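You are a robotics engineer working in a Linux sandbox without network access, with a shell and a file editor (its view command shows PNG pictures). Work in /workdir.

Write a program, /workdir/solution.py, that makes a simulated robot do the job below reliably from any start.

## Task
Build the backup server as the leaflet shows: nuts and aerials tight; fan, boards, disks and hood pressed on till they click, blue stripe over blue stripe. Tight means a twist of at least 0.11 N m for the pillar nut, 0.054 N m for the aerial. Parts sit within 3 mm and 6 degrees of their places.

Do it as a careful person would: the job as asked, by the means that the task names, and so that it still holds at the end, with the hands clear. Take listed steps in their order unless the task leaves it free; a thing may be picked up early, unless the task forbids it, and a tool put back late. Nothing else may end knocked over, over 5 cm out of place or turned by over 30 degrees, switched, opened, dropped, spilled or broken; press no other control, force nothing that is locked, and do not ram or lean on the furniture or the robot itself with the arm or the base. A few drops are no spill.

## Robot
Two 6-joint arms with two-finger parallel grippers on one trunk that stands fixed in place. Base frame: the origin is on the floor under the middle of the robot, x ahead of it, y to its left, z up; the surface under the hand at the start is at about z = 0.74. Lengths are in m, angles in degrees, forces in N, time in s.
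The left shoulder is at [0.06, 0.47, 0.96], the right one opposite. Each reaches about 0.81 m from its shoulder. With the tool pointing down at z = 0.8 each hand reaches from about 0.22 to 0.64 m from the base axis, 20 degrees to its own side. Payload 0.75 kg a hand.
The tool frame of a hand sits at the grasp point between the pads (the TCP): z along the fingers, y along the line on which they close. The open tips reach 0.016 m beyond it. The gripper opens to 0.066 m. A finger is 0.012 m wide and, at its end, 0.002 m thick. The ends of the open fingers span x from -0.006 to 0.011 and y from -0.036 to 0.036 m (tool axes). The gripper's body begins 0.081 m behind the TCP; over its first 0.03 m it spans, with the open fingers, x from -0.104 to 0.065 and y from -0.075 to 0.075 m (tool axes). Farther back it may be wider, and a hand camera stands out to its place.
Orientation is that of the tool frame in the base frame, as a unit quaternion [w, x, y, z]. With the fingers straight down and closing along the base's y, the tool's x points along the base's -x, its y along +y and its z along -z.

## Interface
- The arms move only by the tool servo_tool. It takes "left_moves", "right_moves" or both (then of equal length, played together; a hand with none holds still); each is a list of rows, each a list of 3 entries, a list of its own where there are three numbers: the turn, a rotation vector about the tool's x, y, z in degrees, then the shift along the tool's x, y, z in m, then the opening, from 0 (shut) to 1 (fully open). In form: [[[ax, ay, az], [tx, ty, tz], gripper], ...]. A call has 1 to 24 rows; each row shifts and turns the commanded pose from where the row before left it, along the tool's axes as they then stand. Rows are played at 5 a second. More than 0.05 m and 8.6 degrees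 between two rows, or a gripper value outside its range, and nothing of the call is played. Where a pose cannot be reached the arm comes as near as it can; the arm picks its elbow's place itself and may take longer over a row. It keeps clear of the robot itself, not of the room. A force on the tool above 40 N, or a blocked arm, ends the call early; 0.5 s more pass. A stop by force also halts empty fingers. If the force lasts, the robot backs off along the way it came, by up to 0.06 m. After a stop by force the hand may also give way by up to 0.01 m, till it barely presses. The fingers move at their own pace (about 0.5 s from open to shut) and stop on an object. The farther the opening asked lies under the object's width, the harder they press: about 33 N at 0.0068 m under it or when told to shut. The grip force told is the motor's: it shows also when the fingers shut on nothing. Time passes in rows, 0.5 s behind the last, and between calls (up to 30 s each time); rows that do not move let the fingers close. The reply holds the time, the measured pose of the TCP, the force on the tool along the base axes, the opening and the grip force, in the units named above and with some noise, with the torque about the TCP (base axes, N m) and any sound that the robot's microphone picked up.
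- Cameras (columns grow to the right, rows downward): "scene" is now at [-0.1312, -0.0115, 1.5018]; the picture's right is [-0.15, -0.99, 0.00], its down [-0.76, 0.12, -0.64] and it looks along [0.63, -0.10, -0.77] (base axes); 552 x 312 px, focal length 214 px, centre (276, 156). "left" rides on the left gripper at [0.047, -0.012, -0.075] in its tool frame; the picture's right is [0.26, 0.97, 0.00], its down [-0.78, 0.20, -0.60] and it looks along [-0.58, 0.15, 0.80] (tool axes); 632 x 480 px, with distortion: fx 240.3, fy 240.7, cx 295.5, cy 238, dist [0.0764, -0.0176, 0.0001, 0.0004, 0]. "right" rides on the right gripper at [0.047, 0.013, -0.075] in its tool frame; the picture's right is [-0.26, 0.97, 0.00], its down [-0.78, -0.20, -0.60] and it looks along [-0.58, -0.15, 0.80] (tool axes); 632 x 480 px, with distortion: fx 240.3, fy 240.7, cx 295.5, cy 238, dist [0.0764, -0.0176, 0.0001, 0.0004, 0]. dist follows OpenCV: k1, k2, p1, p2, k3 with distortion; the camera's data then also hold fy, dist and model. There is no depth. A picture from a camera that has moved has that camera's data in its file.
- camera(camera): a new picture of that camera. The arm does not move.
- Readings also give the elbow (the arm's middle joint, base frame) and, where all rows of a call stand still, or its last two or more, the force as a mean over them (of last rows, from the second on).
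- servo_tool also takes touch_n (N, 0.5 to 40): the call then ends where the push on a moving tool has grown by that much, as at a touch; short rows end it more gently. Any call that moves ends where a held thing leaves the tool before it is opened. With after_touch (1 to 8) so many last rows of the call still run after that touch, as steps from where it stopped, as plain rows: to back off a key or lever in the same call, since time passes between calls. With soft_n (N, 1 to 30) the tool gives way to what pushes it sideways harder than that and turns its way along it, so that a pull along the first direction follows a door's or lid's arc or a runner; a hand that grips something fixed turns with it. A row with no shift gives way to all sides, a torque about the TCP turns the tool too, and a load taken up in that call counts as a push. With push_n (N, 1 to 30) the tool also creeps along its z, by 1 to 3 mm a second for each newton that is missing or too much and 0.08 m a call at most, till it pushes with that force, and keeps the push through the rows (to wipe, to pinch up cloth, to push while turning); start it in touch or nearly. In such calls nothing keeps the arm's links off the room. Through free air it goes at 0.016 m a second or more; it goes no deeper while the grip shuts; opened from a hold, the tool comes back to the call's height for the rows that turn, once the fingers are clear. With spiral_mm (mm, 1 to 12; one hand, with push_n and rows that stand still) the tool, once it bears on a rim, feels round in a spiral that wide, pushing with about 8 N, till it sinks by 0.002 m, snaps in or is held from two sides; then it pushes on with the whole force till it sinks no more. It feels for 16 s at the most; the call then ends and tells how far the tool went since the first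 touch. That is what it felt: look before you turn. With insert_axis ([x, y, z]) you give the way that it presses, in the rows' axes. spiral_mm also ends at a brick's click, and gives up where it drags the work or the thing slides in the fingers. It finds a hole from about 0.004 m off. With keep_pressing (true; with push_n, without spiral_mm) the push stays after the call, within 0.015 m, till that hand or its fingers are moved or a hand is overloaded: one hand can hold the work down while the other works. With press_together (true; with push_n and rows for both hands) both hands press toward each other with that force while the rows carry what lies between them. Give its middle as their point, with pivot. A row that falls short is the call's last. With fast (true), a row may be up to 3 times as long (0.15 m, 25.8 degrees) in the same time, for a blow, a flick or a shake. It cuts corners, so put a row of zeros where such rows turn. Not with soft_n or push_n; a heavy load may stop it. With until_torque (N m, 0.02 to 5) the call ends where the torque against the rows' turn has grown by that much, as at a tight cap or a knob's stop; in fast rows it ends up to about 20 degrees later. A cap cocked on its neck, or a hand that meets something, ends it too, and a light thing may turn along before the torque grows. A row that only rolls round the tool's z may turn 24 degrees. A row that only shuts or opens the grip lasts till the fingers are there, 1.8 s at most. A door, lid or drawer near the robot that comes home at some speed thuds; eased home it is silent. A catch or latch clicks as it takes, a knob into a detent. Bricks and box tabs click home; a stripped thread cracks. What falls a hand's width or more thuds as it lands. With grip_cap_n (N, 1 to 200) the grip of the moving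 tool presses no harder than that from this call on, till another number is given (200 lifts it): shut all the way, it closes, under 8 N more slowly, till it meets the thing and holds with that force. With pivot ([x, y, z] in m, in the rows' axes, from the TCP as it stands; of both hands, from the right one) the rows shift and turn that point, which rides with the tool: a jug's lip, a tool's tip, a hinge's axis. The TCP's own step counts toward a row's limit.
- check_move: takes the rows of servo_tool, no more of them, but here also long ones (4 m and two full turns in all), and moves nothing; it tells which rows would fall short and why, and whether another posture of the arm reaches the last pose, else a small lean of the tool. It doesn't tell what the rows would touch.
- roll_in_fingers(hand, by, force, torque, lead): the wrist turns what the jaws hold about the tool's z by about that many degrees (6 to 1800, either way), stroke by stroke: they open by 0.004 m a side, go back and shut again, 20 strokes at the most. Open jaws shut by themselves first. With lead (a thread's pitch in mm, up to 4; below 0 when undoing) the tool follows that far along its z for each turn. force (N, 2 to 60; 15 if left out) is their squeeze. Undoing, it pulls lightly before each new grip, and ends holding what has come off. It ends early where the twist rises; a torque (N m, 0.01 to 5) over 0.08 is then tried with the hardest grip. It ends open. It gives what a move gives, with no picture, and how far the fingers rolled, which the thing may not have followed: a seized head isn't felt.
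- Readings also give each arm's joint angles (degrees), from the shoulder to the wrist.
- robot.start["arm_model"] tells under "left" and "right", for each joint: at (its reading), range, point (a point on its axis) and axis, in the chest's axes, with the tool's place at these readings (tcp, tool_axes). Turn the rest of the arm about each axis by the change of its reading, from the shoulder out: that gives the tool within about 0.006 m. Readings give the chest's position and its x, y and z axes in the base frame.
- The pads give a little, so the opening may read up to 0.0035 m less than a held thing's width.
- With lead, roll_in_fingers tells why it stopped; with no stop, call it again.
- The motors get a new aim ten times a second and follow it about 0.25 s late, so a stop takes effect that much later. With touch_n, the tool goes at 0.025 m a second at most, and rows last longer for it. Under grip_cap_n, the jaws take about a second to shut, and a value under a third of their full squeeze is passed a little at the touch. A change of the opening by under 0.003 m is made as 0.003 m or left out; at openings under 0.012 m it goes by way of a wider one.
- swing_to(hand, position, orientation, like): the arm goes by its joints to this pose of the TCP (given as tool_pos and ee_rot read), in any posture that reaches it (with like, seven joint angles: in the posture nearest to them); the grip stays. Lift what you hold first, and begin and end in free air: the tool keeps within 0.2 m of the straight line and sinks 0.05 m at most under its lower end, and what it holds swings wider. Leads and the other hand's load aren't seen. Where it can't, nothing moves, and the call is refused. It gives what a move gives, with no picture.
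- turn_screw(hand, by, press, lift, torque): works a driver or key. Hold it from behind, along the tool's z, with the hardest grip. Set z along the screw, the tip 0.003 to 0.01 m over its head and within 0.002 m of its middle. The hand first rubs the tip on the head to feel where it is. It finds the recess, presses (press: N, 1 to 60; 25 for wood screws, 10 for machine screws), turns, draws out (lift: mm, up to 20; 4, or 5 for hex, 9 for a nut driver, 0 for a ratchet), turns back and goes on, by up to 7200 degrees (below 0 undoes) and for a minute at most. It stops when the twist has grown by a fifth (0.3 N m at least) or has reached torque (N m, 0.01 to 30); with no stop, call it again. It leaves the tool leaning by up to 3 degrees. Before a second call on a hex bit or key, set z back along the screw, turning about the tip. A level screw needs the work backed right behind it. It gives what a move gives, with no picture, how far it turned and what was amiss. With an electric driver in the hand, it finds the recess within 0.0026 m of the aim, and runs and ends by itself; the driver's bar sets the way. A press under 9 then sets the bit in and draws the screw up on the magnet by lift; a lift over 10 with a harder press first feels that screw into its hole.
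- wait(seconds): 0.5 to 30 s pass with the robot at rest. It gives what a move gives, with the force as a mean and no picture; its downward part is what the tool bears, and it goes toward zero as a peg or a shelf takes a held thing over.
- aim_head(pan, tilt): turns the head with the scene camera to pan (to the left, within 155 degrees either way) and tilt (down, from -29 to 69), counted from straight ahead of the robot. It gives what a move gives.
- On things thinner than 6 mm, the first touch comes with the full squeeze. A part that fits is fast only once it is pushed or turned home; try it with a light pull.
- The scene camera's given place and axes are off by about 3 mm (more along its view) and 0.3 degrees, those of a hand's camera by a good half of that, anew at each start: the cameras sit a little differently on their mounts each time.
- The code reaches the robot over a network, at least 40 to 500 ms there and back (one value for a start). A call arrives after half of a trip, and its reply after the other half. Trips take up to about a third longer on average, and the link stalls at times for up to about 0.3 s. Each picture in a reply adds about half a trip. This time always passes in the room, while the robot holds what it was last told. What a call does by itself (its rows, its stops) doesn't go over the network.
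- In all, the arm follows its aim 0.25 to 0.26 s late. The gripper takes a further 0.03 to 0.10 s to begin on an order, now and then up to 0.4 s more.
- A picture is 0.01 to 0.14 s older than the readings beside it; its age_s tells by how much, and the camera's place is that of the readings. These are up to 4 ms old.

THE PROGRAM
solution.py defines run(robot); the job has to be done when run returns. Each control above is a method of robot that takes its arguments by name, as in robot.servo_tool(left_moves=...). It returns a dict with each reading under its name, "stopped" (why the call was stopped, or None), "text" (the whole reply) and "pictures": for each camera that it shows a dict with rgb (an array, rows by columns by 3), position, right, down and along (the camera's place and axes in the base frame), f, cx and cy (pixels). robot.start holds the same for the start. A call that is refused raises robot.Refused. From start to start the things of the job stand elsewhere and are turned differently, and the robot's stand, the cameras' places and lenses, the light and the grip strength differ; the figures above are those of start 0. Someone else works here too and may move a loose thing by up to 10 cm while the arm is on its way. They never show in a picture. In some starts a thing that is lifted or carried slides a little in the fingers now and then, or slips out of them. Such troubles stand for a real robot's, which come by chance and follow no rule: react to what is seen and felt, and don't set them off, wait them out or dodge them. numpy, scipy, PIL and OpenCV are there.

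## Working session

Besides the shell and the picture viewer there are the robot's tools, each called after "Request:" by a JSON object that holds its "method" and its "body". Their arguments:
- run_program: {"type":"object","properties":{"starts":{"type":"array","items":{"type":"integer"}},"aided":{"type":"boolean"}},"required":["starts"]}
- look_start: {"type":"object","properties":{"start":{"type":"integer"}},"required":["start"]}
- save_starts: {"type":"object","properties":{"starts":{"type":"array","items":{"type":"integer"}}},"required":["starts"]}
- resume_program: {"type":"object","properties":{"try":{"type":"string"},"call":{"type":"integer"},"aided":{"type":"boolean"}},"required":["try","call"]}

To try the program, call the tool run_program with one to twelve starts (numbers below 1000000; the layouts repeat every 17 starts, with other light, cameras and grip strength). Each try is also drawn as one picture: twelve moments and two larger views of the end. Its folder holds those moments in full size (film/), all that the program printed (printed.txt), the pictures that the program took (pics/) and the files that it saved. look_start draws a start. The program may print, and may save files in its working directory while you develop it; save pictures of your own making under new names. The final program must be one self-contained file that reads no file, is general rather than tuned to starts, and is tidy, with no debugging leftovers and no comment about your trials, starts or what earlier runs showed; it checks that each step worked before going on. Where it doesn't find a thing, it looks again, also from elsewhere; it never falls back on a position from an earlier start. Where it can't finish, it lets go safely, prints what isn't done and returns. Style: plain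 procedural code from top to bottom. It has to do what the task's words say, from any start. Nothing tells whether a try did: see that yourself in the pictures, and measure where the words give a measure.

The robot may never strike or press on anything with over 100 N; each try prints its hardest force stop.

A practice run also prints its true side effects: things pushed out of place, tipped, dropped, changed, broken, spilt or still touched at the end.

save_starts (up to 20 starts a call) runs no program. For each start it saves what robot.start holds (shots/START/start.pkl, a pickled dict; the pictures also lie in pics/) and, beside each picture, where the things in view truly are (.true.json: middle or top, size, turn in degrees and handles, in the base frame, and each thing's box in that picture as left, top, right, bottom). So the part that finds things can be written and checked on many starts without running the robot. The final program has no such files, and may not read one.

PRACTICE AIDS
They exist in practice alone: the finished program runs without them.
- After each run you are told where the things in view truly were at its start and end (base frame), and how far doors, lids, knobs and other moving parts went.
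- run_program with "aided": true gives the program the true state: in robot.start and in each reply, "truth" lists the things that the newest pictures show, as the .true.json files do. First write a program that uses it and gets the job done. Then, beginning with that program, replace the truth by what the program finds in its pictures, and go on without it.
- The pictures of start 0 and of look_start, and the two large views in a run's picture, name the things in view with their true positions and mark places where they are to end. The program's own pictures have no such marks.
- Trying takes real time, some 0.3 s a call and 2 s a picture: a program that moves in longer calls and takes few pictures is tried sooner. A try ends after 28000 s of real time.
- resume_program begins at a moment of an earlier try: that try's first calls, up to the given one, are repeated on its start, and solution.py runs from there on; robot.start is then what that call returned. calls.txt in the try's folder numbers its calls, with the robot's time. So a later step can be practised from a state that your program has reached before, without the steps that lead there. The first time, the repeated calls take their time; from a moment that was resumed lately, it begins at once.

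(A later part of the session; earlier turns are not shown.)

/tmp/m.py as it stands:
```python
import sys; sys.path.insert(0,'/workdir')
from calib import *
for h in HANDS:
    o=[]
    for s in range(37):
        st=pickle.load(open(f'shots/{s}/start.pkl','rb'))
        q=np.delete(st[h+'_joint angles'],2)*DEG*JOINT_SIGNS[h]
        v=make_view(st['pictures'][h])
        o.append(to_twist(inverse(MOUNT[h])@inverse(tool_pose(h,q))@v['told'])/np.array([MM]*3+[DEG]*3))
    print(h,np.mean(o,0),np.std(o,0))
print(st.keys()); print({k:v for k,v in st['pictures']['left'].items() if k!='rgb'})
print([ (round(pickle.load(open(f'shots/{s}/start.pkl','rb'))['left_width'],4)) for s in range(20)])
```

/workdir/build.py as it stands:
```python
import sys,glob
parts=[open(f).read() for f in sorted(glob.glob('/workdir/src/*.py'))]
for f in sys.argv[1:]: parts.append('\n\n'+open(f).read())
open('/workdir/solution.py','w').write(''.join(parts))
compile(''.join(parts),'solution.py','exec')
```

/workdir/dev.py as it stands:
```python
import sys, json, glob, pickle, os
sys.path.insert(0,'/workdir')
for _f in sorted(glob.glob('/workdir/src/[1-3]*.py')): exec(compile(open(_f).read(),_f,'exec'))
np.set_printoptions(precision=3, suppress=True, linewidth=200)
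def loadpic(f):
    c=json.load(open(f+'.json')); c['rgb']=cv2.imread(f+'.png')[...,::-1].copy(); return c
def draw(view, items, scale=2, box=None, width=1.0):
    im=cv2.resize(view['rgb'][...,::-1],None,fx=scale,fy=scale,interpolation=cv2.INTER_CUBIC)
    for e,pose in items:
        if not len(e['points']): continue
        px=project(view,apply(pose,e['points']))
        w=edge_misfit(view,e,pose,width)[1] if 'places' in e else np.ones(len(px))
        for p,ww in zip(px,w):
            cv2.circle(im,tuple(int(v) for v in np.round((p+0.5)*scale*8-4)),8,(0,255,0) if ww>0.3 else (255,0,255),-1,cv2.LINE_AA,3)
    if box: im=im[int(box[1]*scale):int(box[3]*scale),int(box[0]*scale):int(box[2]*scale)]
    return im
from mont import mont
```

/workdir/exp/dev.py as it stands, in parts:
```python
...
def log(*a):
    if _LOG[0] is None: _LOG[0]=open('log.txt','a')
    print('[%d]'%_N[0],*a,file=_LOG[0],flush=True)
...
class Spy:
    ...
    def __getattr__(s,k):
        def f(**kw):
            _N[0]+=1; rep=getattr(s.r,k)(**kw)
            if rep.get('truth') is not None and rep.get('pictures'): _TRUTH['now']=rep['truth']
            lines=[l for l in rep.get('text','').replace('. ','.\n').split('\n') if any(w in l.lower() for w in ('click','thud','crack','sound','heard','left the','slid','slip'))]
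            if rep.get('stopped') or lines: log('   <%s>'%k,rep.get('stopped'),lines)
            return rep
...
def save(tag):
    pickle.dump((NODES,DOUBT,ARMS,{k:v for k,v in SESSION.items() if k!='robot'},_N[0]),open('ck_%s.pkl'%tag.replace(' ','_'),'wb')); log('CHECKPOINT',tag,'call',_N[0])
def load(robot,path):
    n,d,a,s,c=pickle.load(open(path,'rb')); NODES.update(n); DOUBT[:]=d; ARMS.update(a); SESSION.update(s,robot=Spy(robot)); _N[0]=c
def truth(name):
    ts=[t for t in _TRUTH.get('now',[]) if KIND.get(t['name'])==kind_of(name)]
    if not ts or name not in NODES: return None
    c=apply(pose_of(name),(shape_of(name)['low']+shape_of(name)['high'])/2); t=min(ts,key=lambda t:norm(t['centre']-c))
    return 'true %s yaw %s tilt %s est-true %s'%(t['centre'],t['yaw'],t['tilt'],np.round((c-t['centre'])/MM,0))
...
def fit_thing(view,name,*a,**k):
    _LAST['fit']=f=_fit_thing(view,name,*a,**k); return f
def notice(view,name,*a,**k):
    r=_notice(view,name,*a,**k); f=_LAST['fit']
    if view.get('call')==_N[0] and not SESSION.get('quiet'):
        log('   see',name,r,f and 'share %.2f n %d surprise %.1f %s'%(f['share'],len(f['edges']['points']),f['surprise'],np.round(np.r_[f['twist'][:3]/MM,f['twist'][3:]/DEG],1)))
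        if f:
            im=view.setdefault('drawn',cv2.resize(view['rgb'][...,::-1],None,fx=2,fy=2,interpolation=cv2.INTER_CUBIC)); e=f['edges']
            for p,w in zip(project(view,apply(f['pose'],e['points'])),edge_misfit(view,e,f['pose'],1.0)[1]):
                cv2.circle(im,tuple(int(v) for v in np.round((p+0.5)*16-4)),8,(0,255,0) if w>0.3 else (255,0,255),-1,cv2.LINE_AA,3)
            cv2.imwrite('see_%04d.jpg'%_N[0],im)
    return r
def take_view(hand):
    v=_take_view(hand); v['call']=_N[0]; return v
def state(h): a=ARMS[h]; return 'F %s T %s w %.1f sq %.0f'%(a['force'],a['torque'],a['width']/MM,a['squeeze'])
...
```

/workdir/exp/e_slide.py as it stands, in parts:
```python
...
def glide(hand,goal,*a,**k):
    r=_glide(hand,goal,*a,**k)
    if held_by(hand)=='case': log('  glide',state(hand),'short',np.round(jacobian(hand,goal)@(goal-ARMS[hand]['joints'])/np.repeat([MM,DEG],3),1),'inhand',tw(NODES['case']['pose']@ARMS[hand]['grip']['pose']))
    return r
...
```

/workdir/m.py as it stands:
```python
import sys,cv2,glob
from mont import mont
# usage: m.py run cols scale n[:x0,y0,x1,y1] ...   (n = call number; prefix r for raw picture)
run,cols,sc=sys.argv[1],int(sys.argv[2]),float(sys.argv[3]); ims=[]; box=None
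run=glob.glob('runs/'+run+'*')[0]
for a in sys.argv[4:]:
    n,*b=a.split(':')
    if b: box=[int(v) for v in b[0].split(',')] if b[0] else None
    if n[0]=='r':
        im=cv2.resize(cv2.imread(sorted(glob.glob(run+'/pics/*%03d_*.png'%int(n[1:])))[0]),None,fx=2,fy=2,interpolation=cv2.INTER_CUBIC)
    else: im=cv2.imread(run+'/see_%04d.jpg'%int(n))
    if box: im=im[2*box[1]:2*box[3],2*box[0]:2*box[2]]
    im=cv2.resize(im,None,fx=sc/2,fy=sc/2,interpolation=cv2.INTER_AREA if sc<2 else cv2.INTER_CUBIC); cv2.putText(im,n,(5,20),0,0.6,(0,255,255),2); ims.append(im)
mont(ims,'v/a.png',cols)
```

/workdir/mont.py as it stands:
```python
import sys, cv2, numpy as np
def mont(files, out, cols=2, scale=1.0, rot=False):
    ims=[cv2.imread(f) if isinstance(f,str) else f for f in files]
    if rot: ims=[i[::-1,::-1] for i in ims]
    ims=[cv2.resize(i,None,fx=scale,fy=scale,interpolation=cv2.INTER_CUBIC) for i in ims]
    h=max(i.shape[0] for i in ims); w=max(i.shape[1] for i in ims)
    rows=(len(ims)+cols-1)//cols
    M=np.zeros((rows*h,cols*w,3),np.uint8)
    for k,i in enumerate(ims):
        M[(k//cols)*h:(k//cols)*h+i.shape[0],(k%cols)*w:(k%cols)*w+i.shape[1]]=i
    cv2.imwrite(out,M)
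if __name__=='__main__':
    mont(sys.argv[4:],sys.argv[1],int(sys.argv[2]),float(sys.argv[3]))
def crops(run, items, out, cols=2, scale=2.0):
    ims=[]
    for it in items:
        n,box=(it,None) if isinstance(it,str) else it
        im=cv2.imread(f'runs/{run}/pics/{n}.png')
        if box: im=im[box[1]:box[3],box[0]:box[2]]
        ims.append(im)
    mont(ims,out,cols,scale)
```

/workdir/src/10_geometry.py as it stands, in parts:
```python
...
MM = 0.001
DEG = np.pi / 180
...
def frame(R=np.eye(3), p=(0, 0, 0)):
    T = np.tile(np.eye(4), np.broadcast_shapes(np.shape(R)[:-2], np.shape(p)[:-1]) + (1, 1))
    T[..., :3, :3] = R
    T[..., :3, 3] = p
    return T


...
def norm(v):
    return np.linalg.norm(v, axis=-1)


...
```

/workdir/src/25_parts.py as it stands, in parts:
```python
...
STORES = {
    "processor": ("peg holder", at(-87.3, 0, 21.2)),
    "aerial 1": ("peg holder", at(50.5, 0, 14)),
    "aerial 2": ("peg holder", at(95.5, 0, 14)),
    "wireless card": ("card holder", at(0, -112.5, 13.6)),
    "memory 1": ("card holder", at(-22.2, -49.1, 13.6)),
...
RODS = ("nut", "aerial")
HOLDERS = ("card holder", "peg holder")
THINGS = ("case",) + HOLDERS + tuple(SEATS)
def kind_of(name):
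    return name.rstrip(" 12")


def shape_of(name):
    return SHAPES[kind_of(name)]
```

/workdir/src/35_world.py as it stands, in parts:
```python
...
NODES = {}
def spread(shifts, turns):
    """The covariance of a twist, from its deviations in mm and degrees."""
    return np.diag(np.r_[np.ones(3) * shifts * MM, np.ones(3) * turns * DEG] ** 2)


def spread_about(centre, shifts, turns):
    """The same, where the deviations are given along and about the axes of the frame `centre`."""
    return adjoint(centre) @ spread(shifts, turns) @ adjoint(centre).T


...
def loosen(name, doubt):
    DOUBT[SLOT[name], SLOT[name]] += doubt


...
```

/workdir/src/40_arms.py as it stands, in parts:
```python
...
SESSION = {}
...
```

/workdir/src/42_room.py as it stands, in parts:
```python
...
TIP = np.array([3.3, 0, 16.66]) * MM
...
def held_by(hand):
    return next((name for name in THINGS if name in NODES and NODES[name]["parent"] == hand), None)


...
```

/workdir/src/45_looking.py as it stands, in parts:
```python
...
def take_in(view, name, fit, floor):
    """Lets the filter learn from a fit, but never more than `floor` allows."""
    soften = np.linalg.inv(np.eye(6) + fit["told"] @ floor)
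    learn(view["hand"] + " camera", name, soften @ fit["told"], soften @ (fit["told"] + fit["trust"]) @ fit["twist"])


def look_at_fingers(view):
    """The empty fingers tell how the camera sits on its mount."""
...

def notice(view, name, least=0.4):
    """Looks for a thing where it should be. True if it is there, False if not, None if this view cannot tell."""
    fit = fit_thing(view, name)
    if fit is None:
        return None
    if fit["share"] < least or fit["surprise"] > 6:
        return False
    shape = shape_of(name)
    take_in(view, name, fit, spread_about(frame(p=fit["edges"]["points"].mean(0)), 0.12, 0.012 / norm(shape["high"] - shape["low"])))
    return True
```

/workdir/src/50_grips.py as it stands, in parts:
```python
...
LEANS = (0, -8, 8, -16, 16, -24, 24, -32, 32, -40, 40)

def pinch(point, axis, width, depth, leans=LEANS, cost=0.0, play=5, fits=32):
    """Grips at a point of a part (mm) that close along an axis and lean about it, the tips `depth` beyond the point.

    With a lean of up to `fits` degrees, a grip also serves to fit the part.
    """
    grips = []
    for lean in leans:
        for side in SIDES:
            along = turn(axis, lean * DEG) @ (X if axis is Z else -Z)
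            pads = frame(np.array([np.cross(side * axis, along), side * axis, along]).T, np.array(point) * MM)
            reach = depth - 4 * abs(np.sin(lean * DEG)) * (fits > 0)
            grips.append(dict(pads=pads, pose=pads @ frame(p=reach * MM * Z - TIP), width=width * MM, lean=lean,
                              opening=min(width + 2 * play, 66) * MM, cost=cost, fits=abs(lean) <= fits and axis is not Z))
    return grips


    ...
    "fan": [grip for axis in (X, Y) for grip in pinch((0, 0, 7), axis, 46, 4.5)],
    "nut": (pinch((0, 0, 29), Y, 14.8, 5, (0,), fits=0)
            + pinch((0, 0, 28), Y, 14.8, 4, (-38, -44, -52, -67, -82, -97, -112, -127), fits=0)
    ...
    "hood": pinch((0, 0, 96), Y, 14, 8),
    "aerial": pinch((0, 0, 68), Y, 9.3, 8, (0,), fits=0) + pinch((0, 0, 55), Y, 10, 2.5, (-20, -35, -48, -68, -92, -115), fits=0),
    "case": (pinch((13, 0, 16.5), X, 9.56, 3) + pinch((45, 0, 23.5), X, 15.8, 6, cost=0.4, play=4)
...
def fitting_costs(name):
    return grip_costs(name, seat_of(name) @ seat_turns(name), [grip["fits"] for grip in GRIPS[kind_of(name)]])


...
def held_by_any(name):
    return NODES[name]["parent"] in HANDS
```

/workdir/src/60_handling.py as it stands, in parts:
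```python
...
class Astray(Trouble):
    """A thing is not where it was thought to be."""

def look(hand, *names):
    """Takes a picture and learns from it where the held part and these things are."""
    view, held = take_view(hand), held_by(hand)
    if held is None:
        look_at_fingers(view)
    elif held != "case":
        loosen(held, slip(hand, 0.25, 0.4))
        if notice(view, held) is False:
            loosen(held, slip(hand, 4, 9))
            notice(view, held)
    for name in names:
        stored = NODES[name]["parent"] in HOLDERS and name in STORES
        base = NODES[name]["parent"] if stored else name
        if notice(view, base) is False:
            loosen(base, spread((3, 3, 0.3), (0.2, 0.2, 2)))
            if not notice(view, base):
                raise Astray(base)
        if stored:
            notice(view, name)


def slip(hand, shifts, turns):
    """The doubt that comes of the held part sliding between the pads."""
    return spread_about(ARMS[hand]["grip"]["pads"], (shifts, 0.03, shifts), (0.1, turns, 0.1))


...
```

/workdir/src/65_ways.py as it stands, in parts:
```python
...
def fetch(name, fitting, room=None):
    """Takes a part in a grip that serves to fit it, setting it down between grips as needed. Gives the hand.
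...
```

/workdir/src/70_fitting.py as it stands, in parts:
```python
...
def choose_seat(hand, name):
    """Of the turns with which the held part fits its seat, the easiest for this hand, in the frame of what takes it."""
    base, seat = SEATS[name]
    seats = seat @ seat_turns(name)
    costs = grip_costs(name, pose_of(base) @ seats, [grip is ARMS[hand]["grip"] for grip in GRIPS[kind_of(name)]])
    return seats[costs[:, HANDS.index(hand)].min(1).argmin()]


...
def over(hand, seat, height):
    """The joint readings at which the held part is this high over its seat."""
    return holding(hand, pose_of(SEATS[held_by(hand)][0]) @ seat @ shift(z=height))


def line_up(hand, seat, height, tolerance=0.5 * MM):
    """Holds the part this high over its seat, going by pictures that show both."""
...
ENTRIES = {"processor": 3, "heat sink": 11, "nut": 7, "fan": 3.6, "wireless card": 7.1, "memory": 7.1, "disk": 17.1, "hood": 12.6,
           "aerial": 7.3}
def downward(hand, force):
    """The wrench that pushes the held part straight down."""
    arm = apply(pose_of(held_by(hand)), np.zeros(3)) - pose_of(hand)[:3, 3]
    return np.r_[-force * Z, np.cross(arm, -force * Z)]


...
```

```bash
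cd /workdir; cut -c1-150 runs/027_start11/log.txt | grep -v "CHECK\|next_hop\|see case\|let_go"
```

```text
[202] pick left wireless card [347 226 754 -79   0] lean 0 w 4
[208]    see card holder True share 0.72 n 458 surprise 0.8 [-0.3  0.2 -0.2  0.  -0.2  0.1]
[208]    see wireless card True share 0.60 n 59 surprise 0.4 [ 0.   0.2 -0.  -0.2  0.  -0.1]
[212]    see card holder True share 0.61 n 454 surprise 1.1 [-0.1 -0.1  0.1  0.  -0.2 -0. ]
[212]    see wireless card True share 0.41 n 74 surprise 0.8 [ 0.   0.1  0.   0.5 -0.  -0. ]
[215]    pick done 15s ('F [-1.5  1.3  1.5] T [ 0.09  0.04 -0.05] w 3.0 sq 33', array([-0.8, -0. , -0.1,  0. , -0.1,  0. ]))
[217]    see wireless card True share 0.42 n 31 surprise 0.9 [ 0.   0.2  0.2  0.4 -0.6  0. ]
[221]    see wireless card False share 0.28 n 27 surprise 0.7 [ 0.  -0.1  0.  -0.1  0.3 -0.1]
[221]    see wireless card False share 0.29 n 28 surprise 0.3 [-0.  -0.   0.1 -0.   1.9  0. ]
[223]    see wireless card False share 0.21 n 62 surprise 1.3 [ 5.4  0.1 -1.5  0.2 -8.5  0.1]
[223]    see wireless card False share 0.18 n 40 surprise 3.4 [  1.6   0.  -17.2  -0.1  11.2   0. ]
[229]    see wireless card False share 0.14 n 38 surprise 2.2 [ 2.4  0.  -7.2  0.  13.7  0. ]
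[229]    see wireless card False share 0.16 n 38 surprise 1.9 [ 3.1  0.  -8.5  0.  12.2  0. ]
[235] wireless card lined [-0.1 -0.2 10.2  0.1  0.2 -0. ] F [-2.9  2.8  0.8] T [-0.04 -0.07 -0.01] w 3.0 sq 33
[236]    off [ 0.9 -0.   5.8 -0.  -0.2 -0. ] F [-5.6  5.9  4.7] T [ 0.03  0.03 -0.02] w 3.0 sq 33
[238]    off [-1.3  0.7  7.5  0.1  0.3  0.1] F [ 1.3 -1.4 11.4] T [ 0.13  0.01 -0.05] w 3.0 sq 33
[240]    off [-0.2  0.5  5.7  0.1  0.   0.1] F [-4.   4.5  4.3] T [ 0.02 -0.05  0.03] w 3.0 sq 33
[242]    see wireless card False share 0.26 n 29 surprise 0.2 [0.  0.  0.5 0.  1.9 0. ]
[242]    see wireless card False share 0.27 n 27 surprise 0.2 [ 0.2 -0.   0.5 -0.   1.7  0. ]
[243]    off [-0.  -0.1  5.7  0.3  0.1  0.1] F [-2.2  2.5  3.8] T [-0.04 -0.02  0.04] w 3.0 sq 33
[245]    off [ 0.4 -0.6  5.3 -0.   0.2 -0.3] F [ 0.8 -0.6  6.2] T [ 0.07  0.07 -0.01] w 3.0 sq 33
[247]    off [ 0.4 -0.5  5.5  0.   0.2 -0.1] F [ 1.4 -0.6  4.6] T [ 0.06  0.03 -0.06] w 3.0 sq 33
[249]    off [ 0.7 -1.2  5.3 -0.   0.   0. ] F [-2.8  5.9  4.9] T [-0.1  -0.01  0.06] w 3.0 sq 33
[251]    see wireless card False share 0.27 n 33 surprise 1.4 [ 2.1  0.   0.5  0.1 15.  -0. ]
[251]    see wireless card False share 0.21 n 38 surprise 0.8 [ 5.   0.1 -1.1  0.2  2.4  0.1]
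[252]    off [ 0.4  0.1  5.   0.1 -0.  -0.1] F [-0.7  0.9  6.9] T [ 0.02 -0.02 -0.06] w 3.0 sq 33
[253]  push 2 [ 0.3  0.2  4.6  0.  -0.1  0. ] F [-2.3  2.   7.7] T [0.16 0.21 0.02] w 3.0 sq 33 
[254]    <servo_tool> None ['heard: snap']
[254]  push 6 [ 0.3  0.1  1.   0.3  0.3 -0. ] F [ 1.3 -1.7  8.1] T [0.01 0.09 0.03] w 3.0 sq 33 
[255]  push 10 [ 0.4  0.1 -0.2  0.1 -0.   0. ] F [-1.9  2.4  9.7] T [ 0.   -0.04 -0.08] w 3.0 sq 33 
[256]  push 14 [ 0.3  0.2 -0.5  0.1 -0.   0.1] F [-0.7  1.6 14.4] T [-0.05  0.06  0.02] w 3.0 sq 32 
[257]  push 18 [ 0.3  0.1 -0.6  0.2 -0.2  0.2] F [-1.   2.9 18.1] T [-0.06 -0.01  0.02] w 3.0 sq 33 
[258]  push 22 [ 0.5  0.1 -0.4  0.6  0.2  0.4] F [ 5.6 -2.5 10.2] T [-0.14 -0.16  0.03] w 3.0 sq 33 
[259]  push 26 [ 0.3  0.1 -0.6  0.6 -0.3  0.6] F [ 0.6  1.5 26.8] T [0.12 0.11 0.03] w 3.0 sq 33 
[261]    see wireless card False share 0.21 n 38 surprise 0.6 [  7.4  -0.   -1.8  -0.  -10.8   0. ]
[261]    see wireless card False share 0.19 n 38 surprise 0.5 [ 6.6 -0.  -1.5 -0.  -9.5  0. ]
[261]  seen [ 0.2  0.2 -0.6  0.4 -0.4  0.7] true [0.409, 0.085, 0.768] yaw 171.0 tilt 0 est-true [ 3. -4. -0.]
[264]    see wireless card True share 0.63 n 56 surprise 2.7 [ 5.8  0.8 16.9 -2.1 -0.6  0. ]
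[264] wireless card  left [ 5.9  1.  16.3 -1.6 -1.1  0.7] true [0.409, 0.085, 0.768] yaw 171.0 tilt 0 est-true [-3. -4. 17.]
[264] pick left memory 1 [404 260 754 -79   0] lean 0 w 4
[270]    see card holder True share 0.69 n 330 surprise 1.8 [-0.3 -0.8 -0.3  0.4  0.2 -0.1]
[270]    see memory 1 True share 0.54 n 109 surprise 2.8 [-1.1  0.3  0.2 -0.3  2.1 -0.1]
[276]    see card holder True share 0.68 n 320 surprise 0.8 [0.2 0.2 0.1 0.1 0.1 0. ]
[276]    see memory 1 True share 0.57 n 102 surprise 0.8 [-0.2 -0.   0.1  0.1  0.1 -0.1]
[282]    pick done 17s ('F [-3.6  1.5  2.5] T [ 0.06 -0.03  0.04] w 3.0 sq 33', array([-0.1, -0. ,  0.4,  0. , -0. ,  0. ]))
[284]    see memory 1 False share 0.38 n 84 surprise 0.9 [ 0.   0.1 -0.   0.2 -0.3  0. ]
[284]    see memory 1 False share 0.37 n 84 surprise 0.9 [ 0.   0.1 -0.1  0.2 -0.3  0. ]
[290]    see memory 1 False share 0.33 n 73 surprise 1.6 [ 0.3  0.5 -1.3  4.  -0.7  0.3]
[290]    see memory 1 False share 0.33 n 74 surprise 1.6 [ 0.3  0.5 -1.7  4.2 -0.7  0.3]
[292]    see memory 1 False share 0.22 n 80 surprise 0.7 [-0.1  0.3 -2.1  3.8 -0.   0.1]
[292]    see memory 1 False share 0.21 n 80 surprise 0.5 [-0.1  0.3 -2.1  3.5  0.   0. ]
[298]    see memory 1 True share 0.47 n 76 surprise 2.3 [-0.6  2.8 -2.4  6.7  1.1  0.4]
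[304] memory 1 lined [ 0.7 -0.7  9.9 -0.2 -0.2  0.1] F [-2.7  5.1  1.3] T [0.   0.06 0.  ] w 3.0 sq 33
[305]    off [ 0.4 -4.8 -0.2 -0.4 -0.2  0.3] F [ 5.2 -5.3  8.7] T [ 0.27 -0.07  0.01] w 3.0 sq 33
[306]  push 2 [ 0.4 -2.8 -0.2 -0.2 -0.2  0.3] F [-2.6  6.1  5.3] T [0.23 0.11 0.  ] w 3.0 sq 33 
[307]  push 6 [ 0.1 -1.4 -0.4 -0.1 -0.1  0.2] F [-4.3  8.8  7.8] T [-0.01 -0.09 -0.06] w 3.0 sq 33 
[308]  push 10 [-0.1 -1.2 -0.3  0.1 -0.4  0.5] F [-1.5  7.4 12.3] T [ 0.12 -0.1  -0.08] w 3.0 sq 33 
[309]  push 14 [ 0.6 -1.6 -0.2  0.7 -0.4  0.6] F [1.5 1.7 5.9] T [ 0.11 -0.23 -0.12] w 3.0 sq 33 
[310]  push 18 [ 0.1 -1.3 -0.4  0.8 -0.8  1. ] F [ 1.3  3.5 21.6] T [ 0.22  0.03 -0.04] w 3.0 sq 33 
[311]    <servo_tool> None ['heard: snap']
[311]  push 22 [ 0.3 -0.7 -5.4  1.4 -1.2  1.4] F [ 4.2 -0.2 18.4] T [-0.17  0.02 -0.07] w 3.0 sq 33 
[312]  push 26 [ 1.7 -0.2 -5.1  1.5 -1.5  1.4] F [ 5.4  0.3 12.2] T [ 0.16 -0.05 -0.06] w 3.0 sq 34 
[314]    see memory 1 False share 0.26 n 72 surprise 3.6 [ 0.3  0.3  1.9 -0.2 -0.3 -0.2]
[314]    see memory 1 False share 0.31 n 71 surprise 1.9 [ 0.2  2.8  2.7  4.1 -0.5 -0.2]
[314]  seen [ 0.1  0.1 -5.6  1.3 -1.5  1.4] true [0.41, 0.029, 0.767] yaw 171.0 tilt 2 est-true [ 4. -3. -5.]
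[317]    see memory 1 True share 0.57 n 81 surprise 1.5 [-0.1  0.1  4.6 -0.3 -0.3 -1.1]
[317] memory 1  left [-0.2  0.1 -1.   1.1 -1.9  0.3] true [0.41, 0.029, 0.767] yaw 171.0 tilt 2 est-true [ 4. -3. -0.]
[317] pick left memory 2 [412 216 754 -79   0] lean 0 w 4
[322]    see card holder True share 0.69 n 365 surprise 0.9 [ 0.5  0.5 -0.4  0.1 -0.2 -0. ]
[322]    see memory 2 True share 0.49 n 74 surprise 1.0 [ 0.4 -0.1  0.1 -0.6 -0.4 -0.4]
[328]    see card holder True share 0.69 n 379 surprise 0.9 [-0.   0.   0.2 -0.  -0.2  0. ]
[328]    see memory 2 True share 0.48 n 95 surprise 2.0 [ 0.7 -0.1  0.2 -0.1 -1.   0.2]
[334]    pick done 28s ('F [-0.2 -0.8  4.3] T [ 0.07  0.07 -0.04] w 3.0 sq 33', array([ 1. ,  0. , -0.5, -0. ,  0.2,  0. ]))
[336]    see memory 2 True share 0.53 n 77 surprise 2.9 [ 0.8 -0.  -0.3 -0.7 -1.1  0.1]
[340]    see memory 2 False share 0.38 n 75 surprise 1.2 [-0.1  0.5  0.1  1.   0.1 -0.1]
[340]    see memory 2 False share 0.38 n 77 surprise 0.8 [-0.1  1.8  1.1  3.4  0.  -0.1]
[342]    see memory 2 True share 0.47 n 75 surprise 2.8 [ 0.4 -0.1  0.4  0.1 -0.8  0.2]
[349]    see memory 2 True share 0.42 n 75 surprise 0.8 [-0.  -0.2 -0.2 -0.3 -0.1  0.1]
[349] memory 2 lined [ 0.3 -0.2  9.7 -0.3 -0.3  0.1] F [ 2.2 -5.7 -2.9] T [ 0.05  0.02 -0.03] w 3.0 sq 33
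[350]    off [ 1.1 -0.6  5.  -0.3 -0.3  0.1] F [-0.2  2.2 10.1] T [0.17 0.1  0.03] w 3.0 sq 33
[351]  push 2 [ 1.1 -0.2  3.8 -0.1 -0.2  0.1] F [-3.3  3.1 14. ] T [0.22 0.14 0.04] w 3.0 sq 33 
[352]    <servo_tool> None ['heard: snap']
[352]  push 6 [ 1.2 -0.1  0.8  0.  -0.3  0.3] F [-3.2  4.7 14.6] T [ 0.19 -0.08 -0.03] w 3.0 sq 33 
[353]  push 10 [ 1.2  0.1  0.1 -0.  -0.3  0.3] F [-3.4  6.6 16. ] T [ 0.34 -0.04  0.04] w 3.0 sq 33 
[354]  push 14 [ 1.2  0.2 -0.   0.4  0.   0.3] F [ 2.6 -2.7 10.4] T [ 0.33 -0.09 -0.07] w 3.0 sq 33 
[355]  push 18 [ 1.1  0.2 -0.3  0.2 -0.7  0.7] F [-0.4  0.9 22.1] T [ 0.31 -0.03  0.  ] w 3.0 sq 33 
[356]  push 22 [ 1.3  0.3 -0.3  0.5 -0.3  0.4] F [ 4.4 -4.1 13.2] T [ 0.15 -0.16 -0.06] w 3.0 sq 34 
[357]  push 26 [ 1.1  0.2 -0.7  0.3 -0.8  0.9] F [-2.   6.2 28.9] T [ 0.13 -0.07 -0.04] w 3.0 sq 33 
[359]    see memory 2 True share 0.55 n 68 surprise 3.5 [-0.4  0.   0.3 -0.4  0.5 -0.2]
[359]  seen [ 0.6  0.2 -0.8 -0.1 -0.4  0.6] true [0.318, 0.044, 0.767] yaw 171.0 tilt 1 est-true [ 4. -3. -0.]
[362]    see memory 2 True share 0.65 n 51 surprise 0.6 [-0.   0.4 -0.1  0.2  0.1 -0.5]
[362] memory 2  left [ 0.6  0.6 -0.9  0.1 -0.3  0.1] true [0.318, 0.044, 0.767] yaw 171.0 tilt 1 est-true [ 4. -3. -0.]
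[362] pick left disk 1 [519 283 754 -79   0] lean 0 w 10
[367]    see card holder False share 0.38 n 279 surprise 1.0 [-0.  -0.3  0.   0.   0.2 -0.2]
[367]    see card holder False share 0.38 n 277 surprise 1.0 [-0.1 -0.3 -0.2  0.1  0.4 -0.2]
```

```bash
cd /workdir; ls runs/027_start11/pics | grep png | tr '\n' ' '; grep -n camera runs/027_start11/calls.txt | tail -28 | head -3; python3 - <<'EOF'
import re
s=open('/workdir/m.py').read()
s=s.replace("sorted(glob.glob(run+'/pics/*%03d_*.png'%int(n[1:])))[0]","raw(int(n[1:]))").replace("for a in sys.argv[4:]:","""def raw(n):
    P=sorted(glob.glob(run+'/pics/*.png'),key=lambda f:int(f.split('/')[-1].split('_')[0])); C=[int(l.split()[0].strip(':.')) for l in open(run+'/calls.txt') if 'camera' in l]
    return P[len(P)-len(C)+C.index(n)]
for a in sys.argv[4:]:""")
open('/workdir/m.py','w').write(s)
EOF
python3 m.py 027 4 2.4 r217:220,110,380,320 r229 r264 264 r284 r298 r349 349
```

```text
243_left.png 250_left.png 254_left.png 260_left.png 264_left.png 266_left.png 273_left.png 286_left.png 296_left.png 307_left.png 310_left.png 317_left.png 323_left.png 331_left.png 338_left.png 340_left.png 346_left.png 363_left.png 366_left.png 372_left.png 378_left.png 386_left.png 391_left.png 393_left.png 400_left.png 410_left.png 414_left.png 419_left.png 202:202 405.8 s camera
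208:208 421.2 s camera
212:212 427.2 s camera
```

View /workdir/v/a.png

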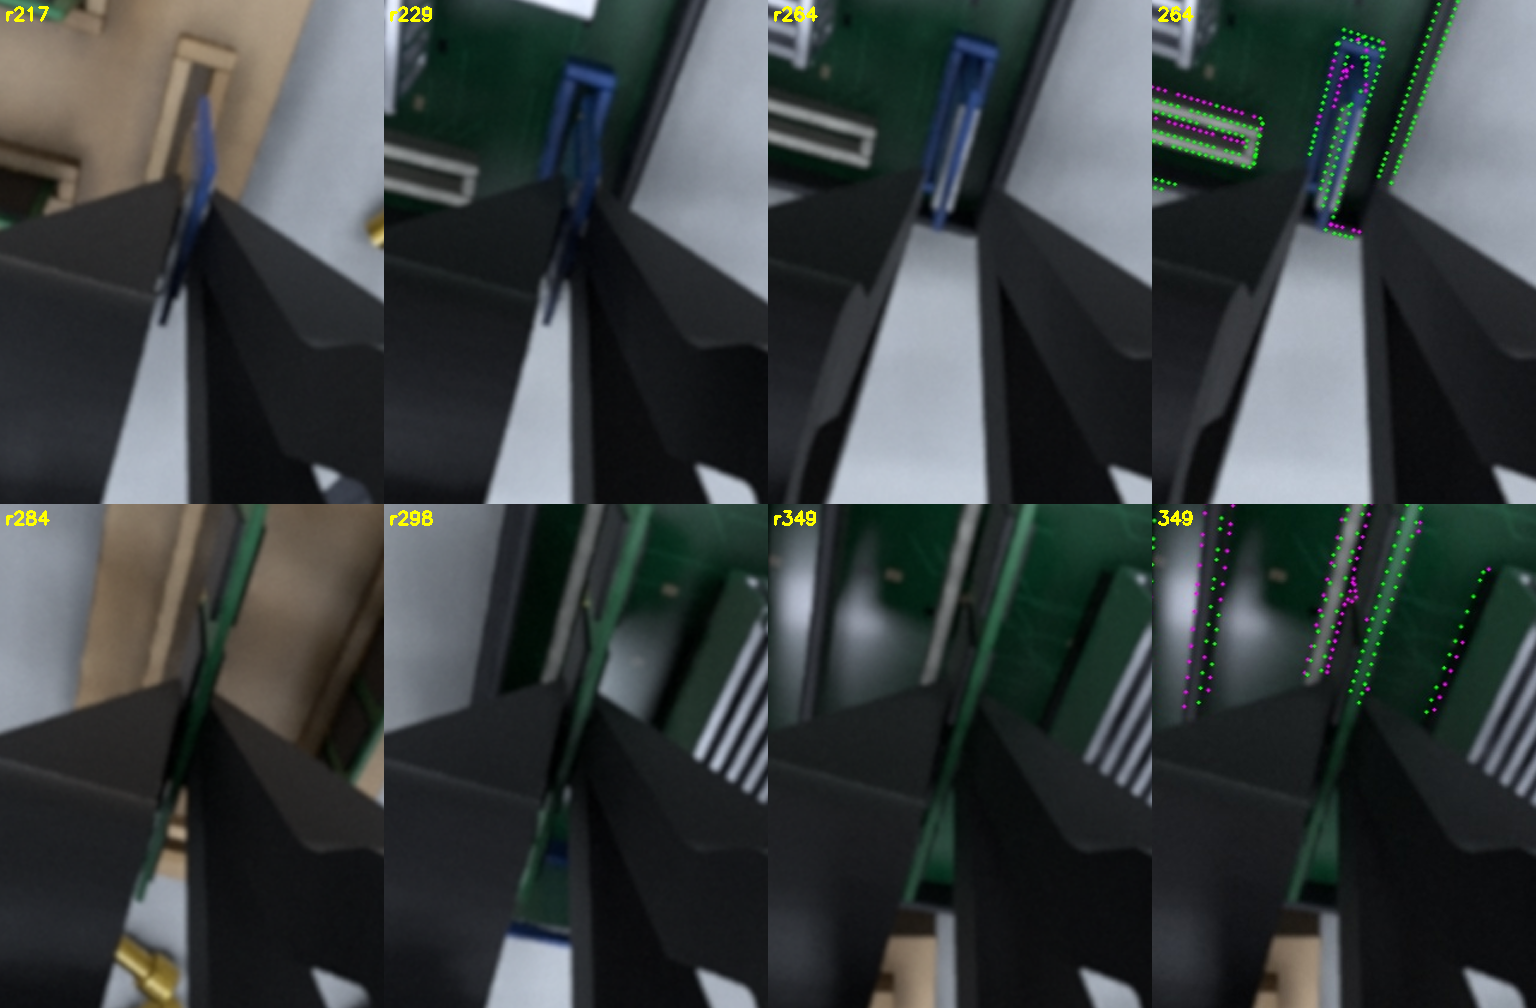

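```bash
cd /workdir; python3 m.py 027 2 1.3 367:60,0,560,400 r367
```

```text
(no output)
```

View /workdir/v/a.png

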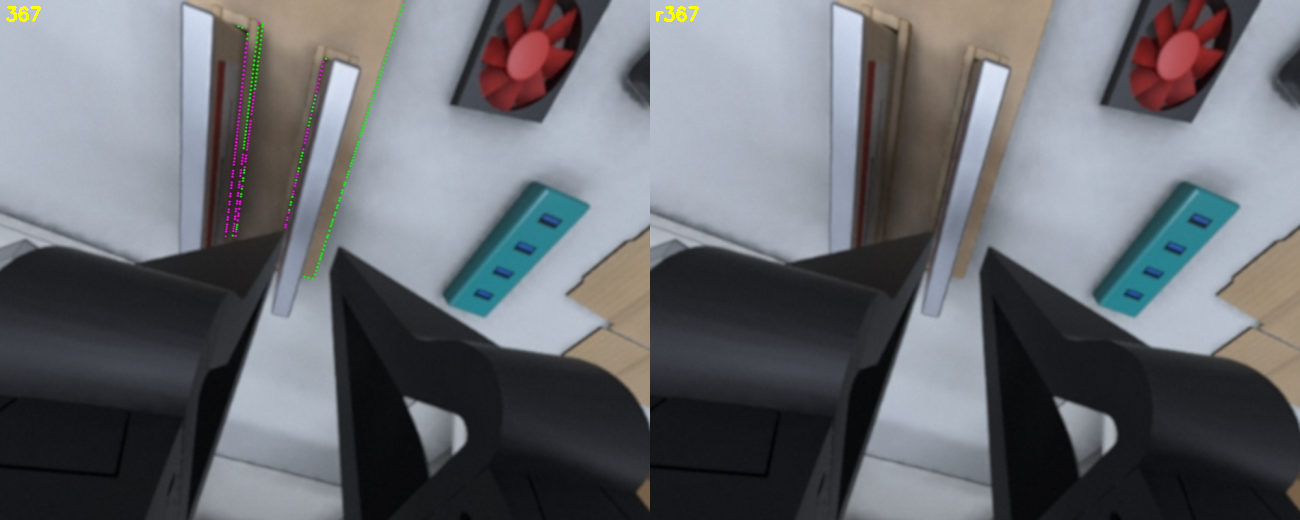

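```bash
cd /workdir; python3 - <<'EOF'
def edit(p,*pairs):
    s=open(p).read()
    for o,n in pairs:
        assert o in s,o
        s=s.replace(o,n)
    open(p,'w').write(s)
open('/workdir/ed.py','w').write('''def edit(p,*pairs):
    import glob
    p=glob.glob('/workdir/src/'+p+'*')[0] if not p.startswith('/') else p
    s=open(p).read()
    for o,n in pairs:
        assert o in s,o
        s=s.replace(o,n)
    open(p,'w').write(s)
def cut(p,a,b,new):
    import glob
    p=glob.glob('/workdir/src/'+p+'*')[0] if not p.startswith('/') else p
    s=open(p).read(); i=s.index(a); j=s.index(b,i) if b else len(s)
    open(p,'w').write(s[:i]+new+s[j:])
''')
from ed import *
edit('50',('def pinch(point, axis, width, depth, leans=LEANS, cost=0.0, play=5, fits=32):','def pinch(point, axis, width, depth, leans=LEANS, cost=0.0, play=5, fits=32, tip=TIP):'),
 ('reach * MM * Z - TIP)','reach * MM * Z - tip)'),('Y, 14.8, 5, (0,), fits=0)','Y, 14.8, 5.5, (0,), fits=0, tip=TIP * Z)'),('Y, 9.3, 8, (0,), fits=0)','Y, 9.3, 8, (0,), fits=0, tip=TIP * Z)'))
edit('45',('least=0.4','least=0.33'))
cut('60','def look(','def slip(','''def look(hand, *names):
    """Takes a picture and learns from it where the held part and these things are."""
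    view, held = take_view(hand), held_by(hand)
    if held is None:
        look_at_fingers(view)
    elif kind_of(held) not in EDGE_ON:
        loosen(held, slip(hand, 0.25, 0.4))
        if notice(view, held) is False:
            notice(view, held, slip(hand, 4, 9))
    for name in names:
        base = NODES[name]["parent"] if NODES[name]["parent"] in HOLDERS and name in STORES else name
        seen = [notice(view, thing) for thing in dict.fromkeys((base, name))]
        if False in seen and True not in seen and not notice(view, base, spread((3, 3, 0.3), (0.2, 0.2, 2))):
            raise Astray(base)


''')
cut('45','def notice(',None,'''def notice(view, name, shifted=np.zeros((6, 6))):
    """Looks for a thing where it should be, or within the doubt `shifted` of there.

    True if it is there, False if not, None if this view cannot tell.
    """
    fit = fit_thing(view, name, shifted)
    if fit is None:
        return None
    if fit["share"] < (0.42 if shifted.any() else 0.33) or fit["surprise"] > 6:
        return False
    shape = shape_of(name)
    loosen(name, shifted)
    take_in(view, name, fit, spread_about(frame(p=fit["edges"]["points"].mean(0)), 0.12, 0.012 / norm(shape["high"] - shape["low"])))
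    return True
''')
edit('25',('HOLDERS = ','EDGE_ON = ("wireless card", "memory", "disk", "case")\nHOLDERS = '))
edit('/workdir/exp/dev.py',("'click','thud'","'click','snap','thud'"))
EOF
cat > exp/fitlog.py <<'EOF'
def rel(n,seat): t=_off(n,seat); return np.round(np.r_[t[:3]/MM,t[3:]/DEG],1)
_off=off_seat
def off_seat(n,seat): log('   off',rel(n,seat),state(NODES[n]['parent']) if held_by_any(n) else ''); return _off(n,seat)
def down(h,n,seat,f,z=0):
    r=glide(h,over(h,seat,z),3,downward(h,f)); log(' push',f,rel(n,seat),state(h),r or '')
EOF
cat > exp/e_nut.py <<'EOF'
def run(robot):
    load(robot,'/workdir/runs/025_start11/ck_done_heat_sink.pkl'); n='nut 1'
    h=fetch(n,fitting_costs(n)); save('held '+n); e=ENTRIES[kind_of(n)]*MM
    seat=choose_seat(h,n); line_up(h,seat,e+3*MM,0.8*MM); log(n,'lined',rel(n,seat),state(h),truth(n)); SESSION['seat']=seat; save('lined '+n)
    for i in range(3):
        glide(h,over(h,seat,e+3*MM),3); glide(h,over(h,seat,e-3*MM),5,downward(h,2)); off_seat(n,seat); look(h,'case'); log(rel(n,seat),truth(n))
    save('touch')
EOF
python3 build.py exp/dev.py exp/fitlog.py exp/e_nut.py
```

```text
(no output)
```

Request:
{"method": "resume_program", "body": {"try": "025_start11", "call": 202, "aided": true}}

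```text
start 11: the program ran to its end; ended at 547 s after 68 calls; force stops 0; side effects: server nut0 is still touched; picture: runs/028_start11/film.png
truly, at the start (base frame, m): server case middle [0.526, 0.024, 0.757], turned -92.0 degrees; processor middle [0.3, -0.076, 0.764], turned -87.0 degrees; heat sink middle [0.3, 0.107, 0.753], turned -88.0 degrees; pillar nut middle [0.272, 0.22, 0.747], turned 148.0 degrees; pillar nut middle [0.237, 0.202, 0.747], turned -156.0 degrees; cooling fan middle [0.311, -0.007, 0.746], turned -86.0 degrees; memory module middle [0.401, 0.262, 0.769], turned -79.0 degrees; memory module middle [0.41, 0.219, 0.769], turned -79.0 degrees; wireless card middle [0.344, 0.228, 0.77], turned -79.0 degrees; hard disk middle [0.516, 0.285, 0.789], turned -79.0 degrees; hard disk middle [0.525, 0.241, 0.789], turned -79.0 degrees; server hood middle [0.48, -0.185, 0.792], turned -1.0 degrees; aerial middle [0.308, -0.213, 0.796], turned -87.0 degrees; aerial middle [0.31, -0.258, 0.796], turned -87.0 degrees; slotted holder middle [0.454, 0.25, 0.754], turned -79.0 degrees; peg holder middle [0.305, -0.163, 0.751], turned -87.0 degrees
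truly, at the end (base frame, m): server case middle [0.332, 0.042, 0.757], turned 171.0 degrees; heat sink middle [0.365, 0.037, 0.775], turned -9.0 degrees; pillar nut middle [0.373, 0.077, 0.79], turned 104.0 degrees; cooling fan middle [0.425, 0.356, 0.746], turned -165.0 degrees; memory module middle [0.401, 0.262, 0.769], turned -79.0 degrees; memory module middle [0.41, 0.219, 0.769], turned -79.0 degrees; hard disk middle [0.516, 0.285, 0.789], turned -79.0 degrees; hard disk middle [0.525, 0.241, 0.789], turned -79.0 degrees; server hood middle [0.48, -0.185, 0.792], turned -1.0 degrees; aerial middle [0.308, -0.213, 0.796], turned -87.0 degrees; aerial middle [0.31, -0.258, 0.796], turned -87.0 degrees; slotted holder middle [0.454, 0.25, 0.754], turned -79.0 degrees; peg holder middle [0.305, -0.163, 0.751], turned -87.0 degrees; leaflet middle [0.723, 0.006, 0.873], turned -89.0 degrees; webcam middle [0.375, 0.425, 0.749], turned -6.0 degrees; usb hub middle [0.505, 0.43, 0.748], turned 5.0 degrees
truly, parts that move: brown pizza box inner wall turns from 90 (shut) to 0 (open) degrees: -0 at the start, -0 to -0 on the way, -0 at the end; brown pizza box left front ear turns from 90 (shut) to 0 (open) degrees: -0 at the start, -0 to -0 on the way, -0 at the end; brown pizza box front wall turns from 90 (shut) to 0 (open) degrees: -0 at the start, -0 to -0 on the way, -0 at the end; brown pizza box wall top turns from 90 (shut) to 0 (open) degrees: -0 at the start, -0 to -0 on the way, -0 at the end; brown pizza box right side turns from 90 (shut) to 0 (open) degrees: -0 at the start, -0 to -0 on the way, -0 at the end
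```

```bash
cd /workdir; cut -c1-170 runs/028_start11/log.txt | grep -v "next_hop\|see case"
```

```text
[202] pick left nut 1 [ 279  234  744 -156   80] lean -67 w 15
[207]    see nut 1 True share 0.71 n 58 surprise 1.1 [-1.   0.1  0.6  0.2 -0.1 -0. ]
[213]    see nut 1 True share 0.68 n 63 surprise 0.7 [-0.2  0.3 -0.1  0.1 -0.3 -0.1]
[219]    pick done 50s ('F [ 0.6 -3.6  3.8] T [ 0.16  0.01 -0.01] w 14.4 sq 33', array([-0.3,  0. , -0.6, -0. , -0.2,  0. ]))
[221]    see nut 1 True share 0.62 n 48 surprise 0.8 [ 0.3 -0.2 -0.2 -0.1 -0.9 -0. ]
[221] put left [536 366 740 -75   0]
[225]    see nut 1 True share 0.52 n 40 surprise 0.4 [ 0.1  0.   0.   0.1 -0.3 -0. ]
[229] let_go left .
[230]    let_go done 2s F [ 2.6  0.7 -4.7] T [-0.01  0.1  -0.06] w 24.4 sq 0
[232]    see nut 1 True share 0.56 n 68 surprise 1.8 [-2.2  0.   0.8  0.3 -0.1  0. ]
[232]    put done 37s F [ 4.2  0.1 -4. ] T [ 0.05 -0.07  0.05] w 24.4 sq 0
[232] pick left nut 1 [535 369 740 -75   0] lean 0 w 15
[238]    see nut 1 True share 0.53 n 44 surprise 1.5 [ 2.3  0.7 -0.1  0.3 -0.3 -0.1]
[241]    see nut 1 True share 0.50 n 56 surprise 1.1 [ 0.4  0.4  0.1  0.1 -0.1  0. ]
[244]    pick done 30s ('F [-4.3  1.3  1.3] T [-0.04 -0.01 -0.02] w 14.4 sq 33', array([ 0.3, -0. , -0.1,  0. , -0.1,  0. ]))
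[246]    see nut 1 True share 0.50 n 34 surprise 1.5 [-0.4 -0.1  0.2 -0.1 -1.3 -0. ]
[246] CHECKPOINT held nut 1 call 246
[250]    see nut 1 False share 0.27 n 32 surprise 1.0 [ 0.1  0.   0.6 -0.   0.4  0. ]
[250]    see nut 1 False share 0.39 n 31 surprise 0.5 [-1.5  0.   1.3  0.1  3.4  0. ]
[252]    see nut 1 True share 0.42 n 33 surprise 1.1 [-0.2 -0.   0.6 -0.1  0.6  0. ]
[259]    see nut 1 True share 0.46 n 34 surprise 0.7 [ 0.2  0.1  0.3  0.  -0.  -0. ]
[261] nut 1 lined [-0.4 -0.2 10.4  0.   0.   0. ] F [ 3.2 -5.1 -1.8] T [ 0.08 -0.03 -0.02] w 14.4 sq 33 true [0.372, 0.078, 0.793] yaw 103.0 tilt 1 est-true [ 3. -1.  0.]
[261] CHECKPOINT lined nut 1 call 261
[263]    off [ 0.8  1.3  6.6  0.3 -0.2  0.1] F [ 1.8 -2.1 10. ] T [0.16 0.06 0.01] w 14.4 sq 33
[264]    see nut 1 True share 0.49 n 34 surprise 0.4 [ 0.1 -0.   0.2 -0.1  0.1  0. ]
[264] [ 1.   1.7  6.6  0.2 -0.   0.1] true [0.373, 0.077, 0.79] yaw 103.0 tilt 1 est-true [ 3. -2. -1.]
[266]    off [-0.7 -0.9  4.  -0.2 -0.   0.4] F [-0.9 -1.   8.7] T [ 0.14  0.12 -0.08] w 14.4 sq 33
[267]    see nut 1 True share 0.46 n 34 surprise 0.9 [ 0.3  0.   0.2  0.1 -0.4 -0. ]
[267] [-0.5 -0.3  3.9 -0.2 -0.3  0.3] true [0.372, 0.08, 0.787] yaw 104.0 tilt 0 est-true [ 3. -3. -0.]
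[269]    off [ 0.9  1.1  7.1  0.3 -0.2  0.1] F [ 0.7 -1.8 12. ] T [ 0.15  0.11 -0.05] w 14.4 sq 34
[270]    see nut 1 True share 0.46 n 36 surprise 0.8 [ 0.3  0.   0.2  0.1 -0.3 -0. ]
[270] [ 1.1  2.2  7.   0.4 -0.4 -0.1] true [0.373, 0.078, 0.79] yaw 104.0 tilt 1 est-true [ 3. -3. -0.]
[270] CHECKPOINT touch call 270
```

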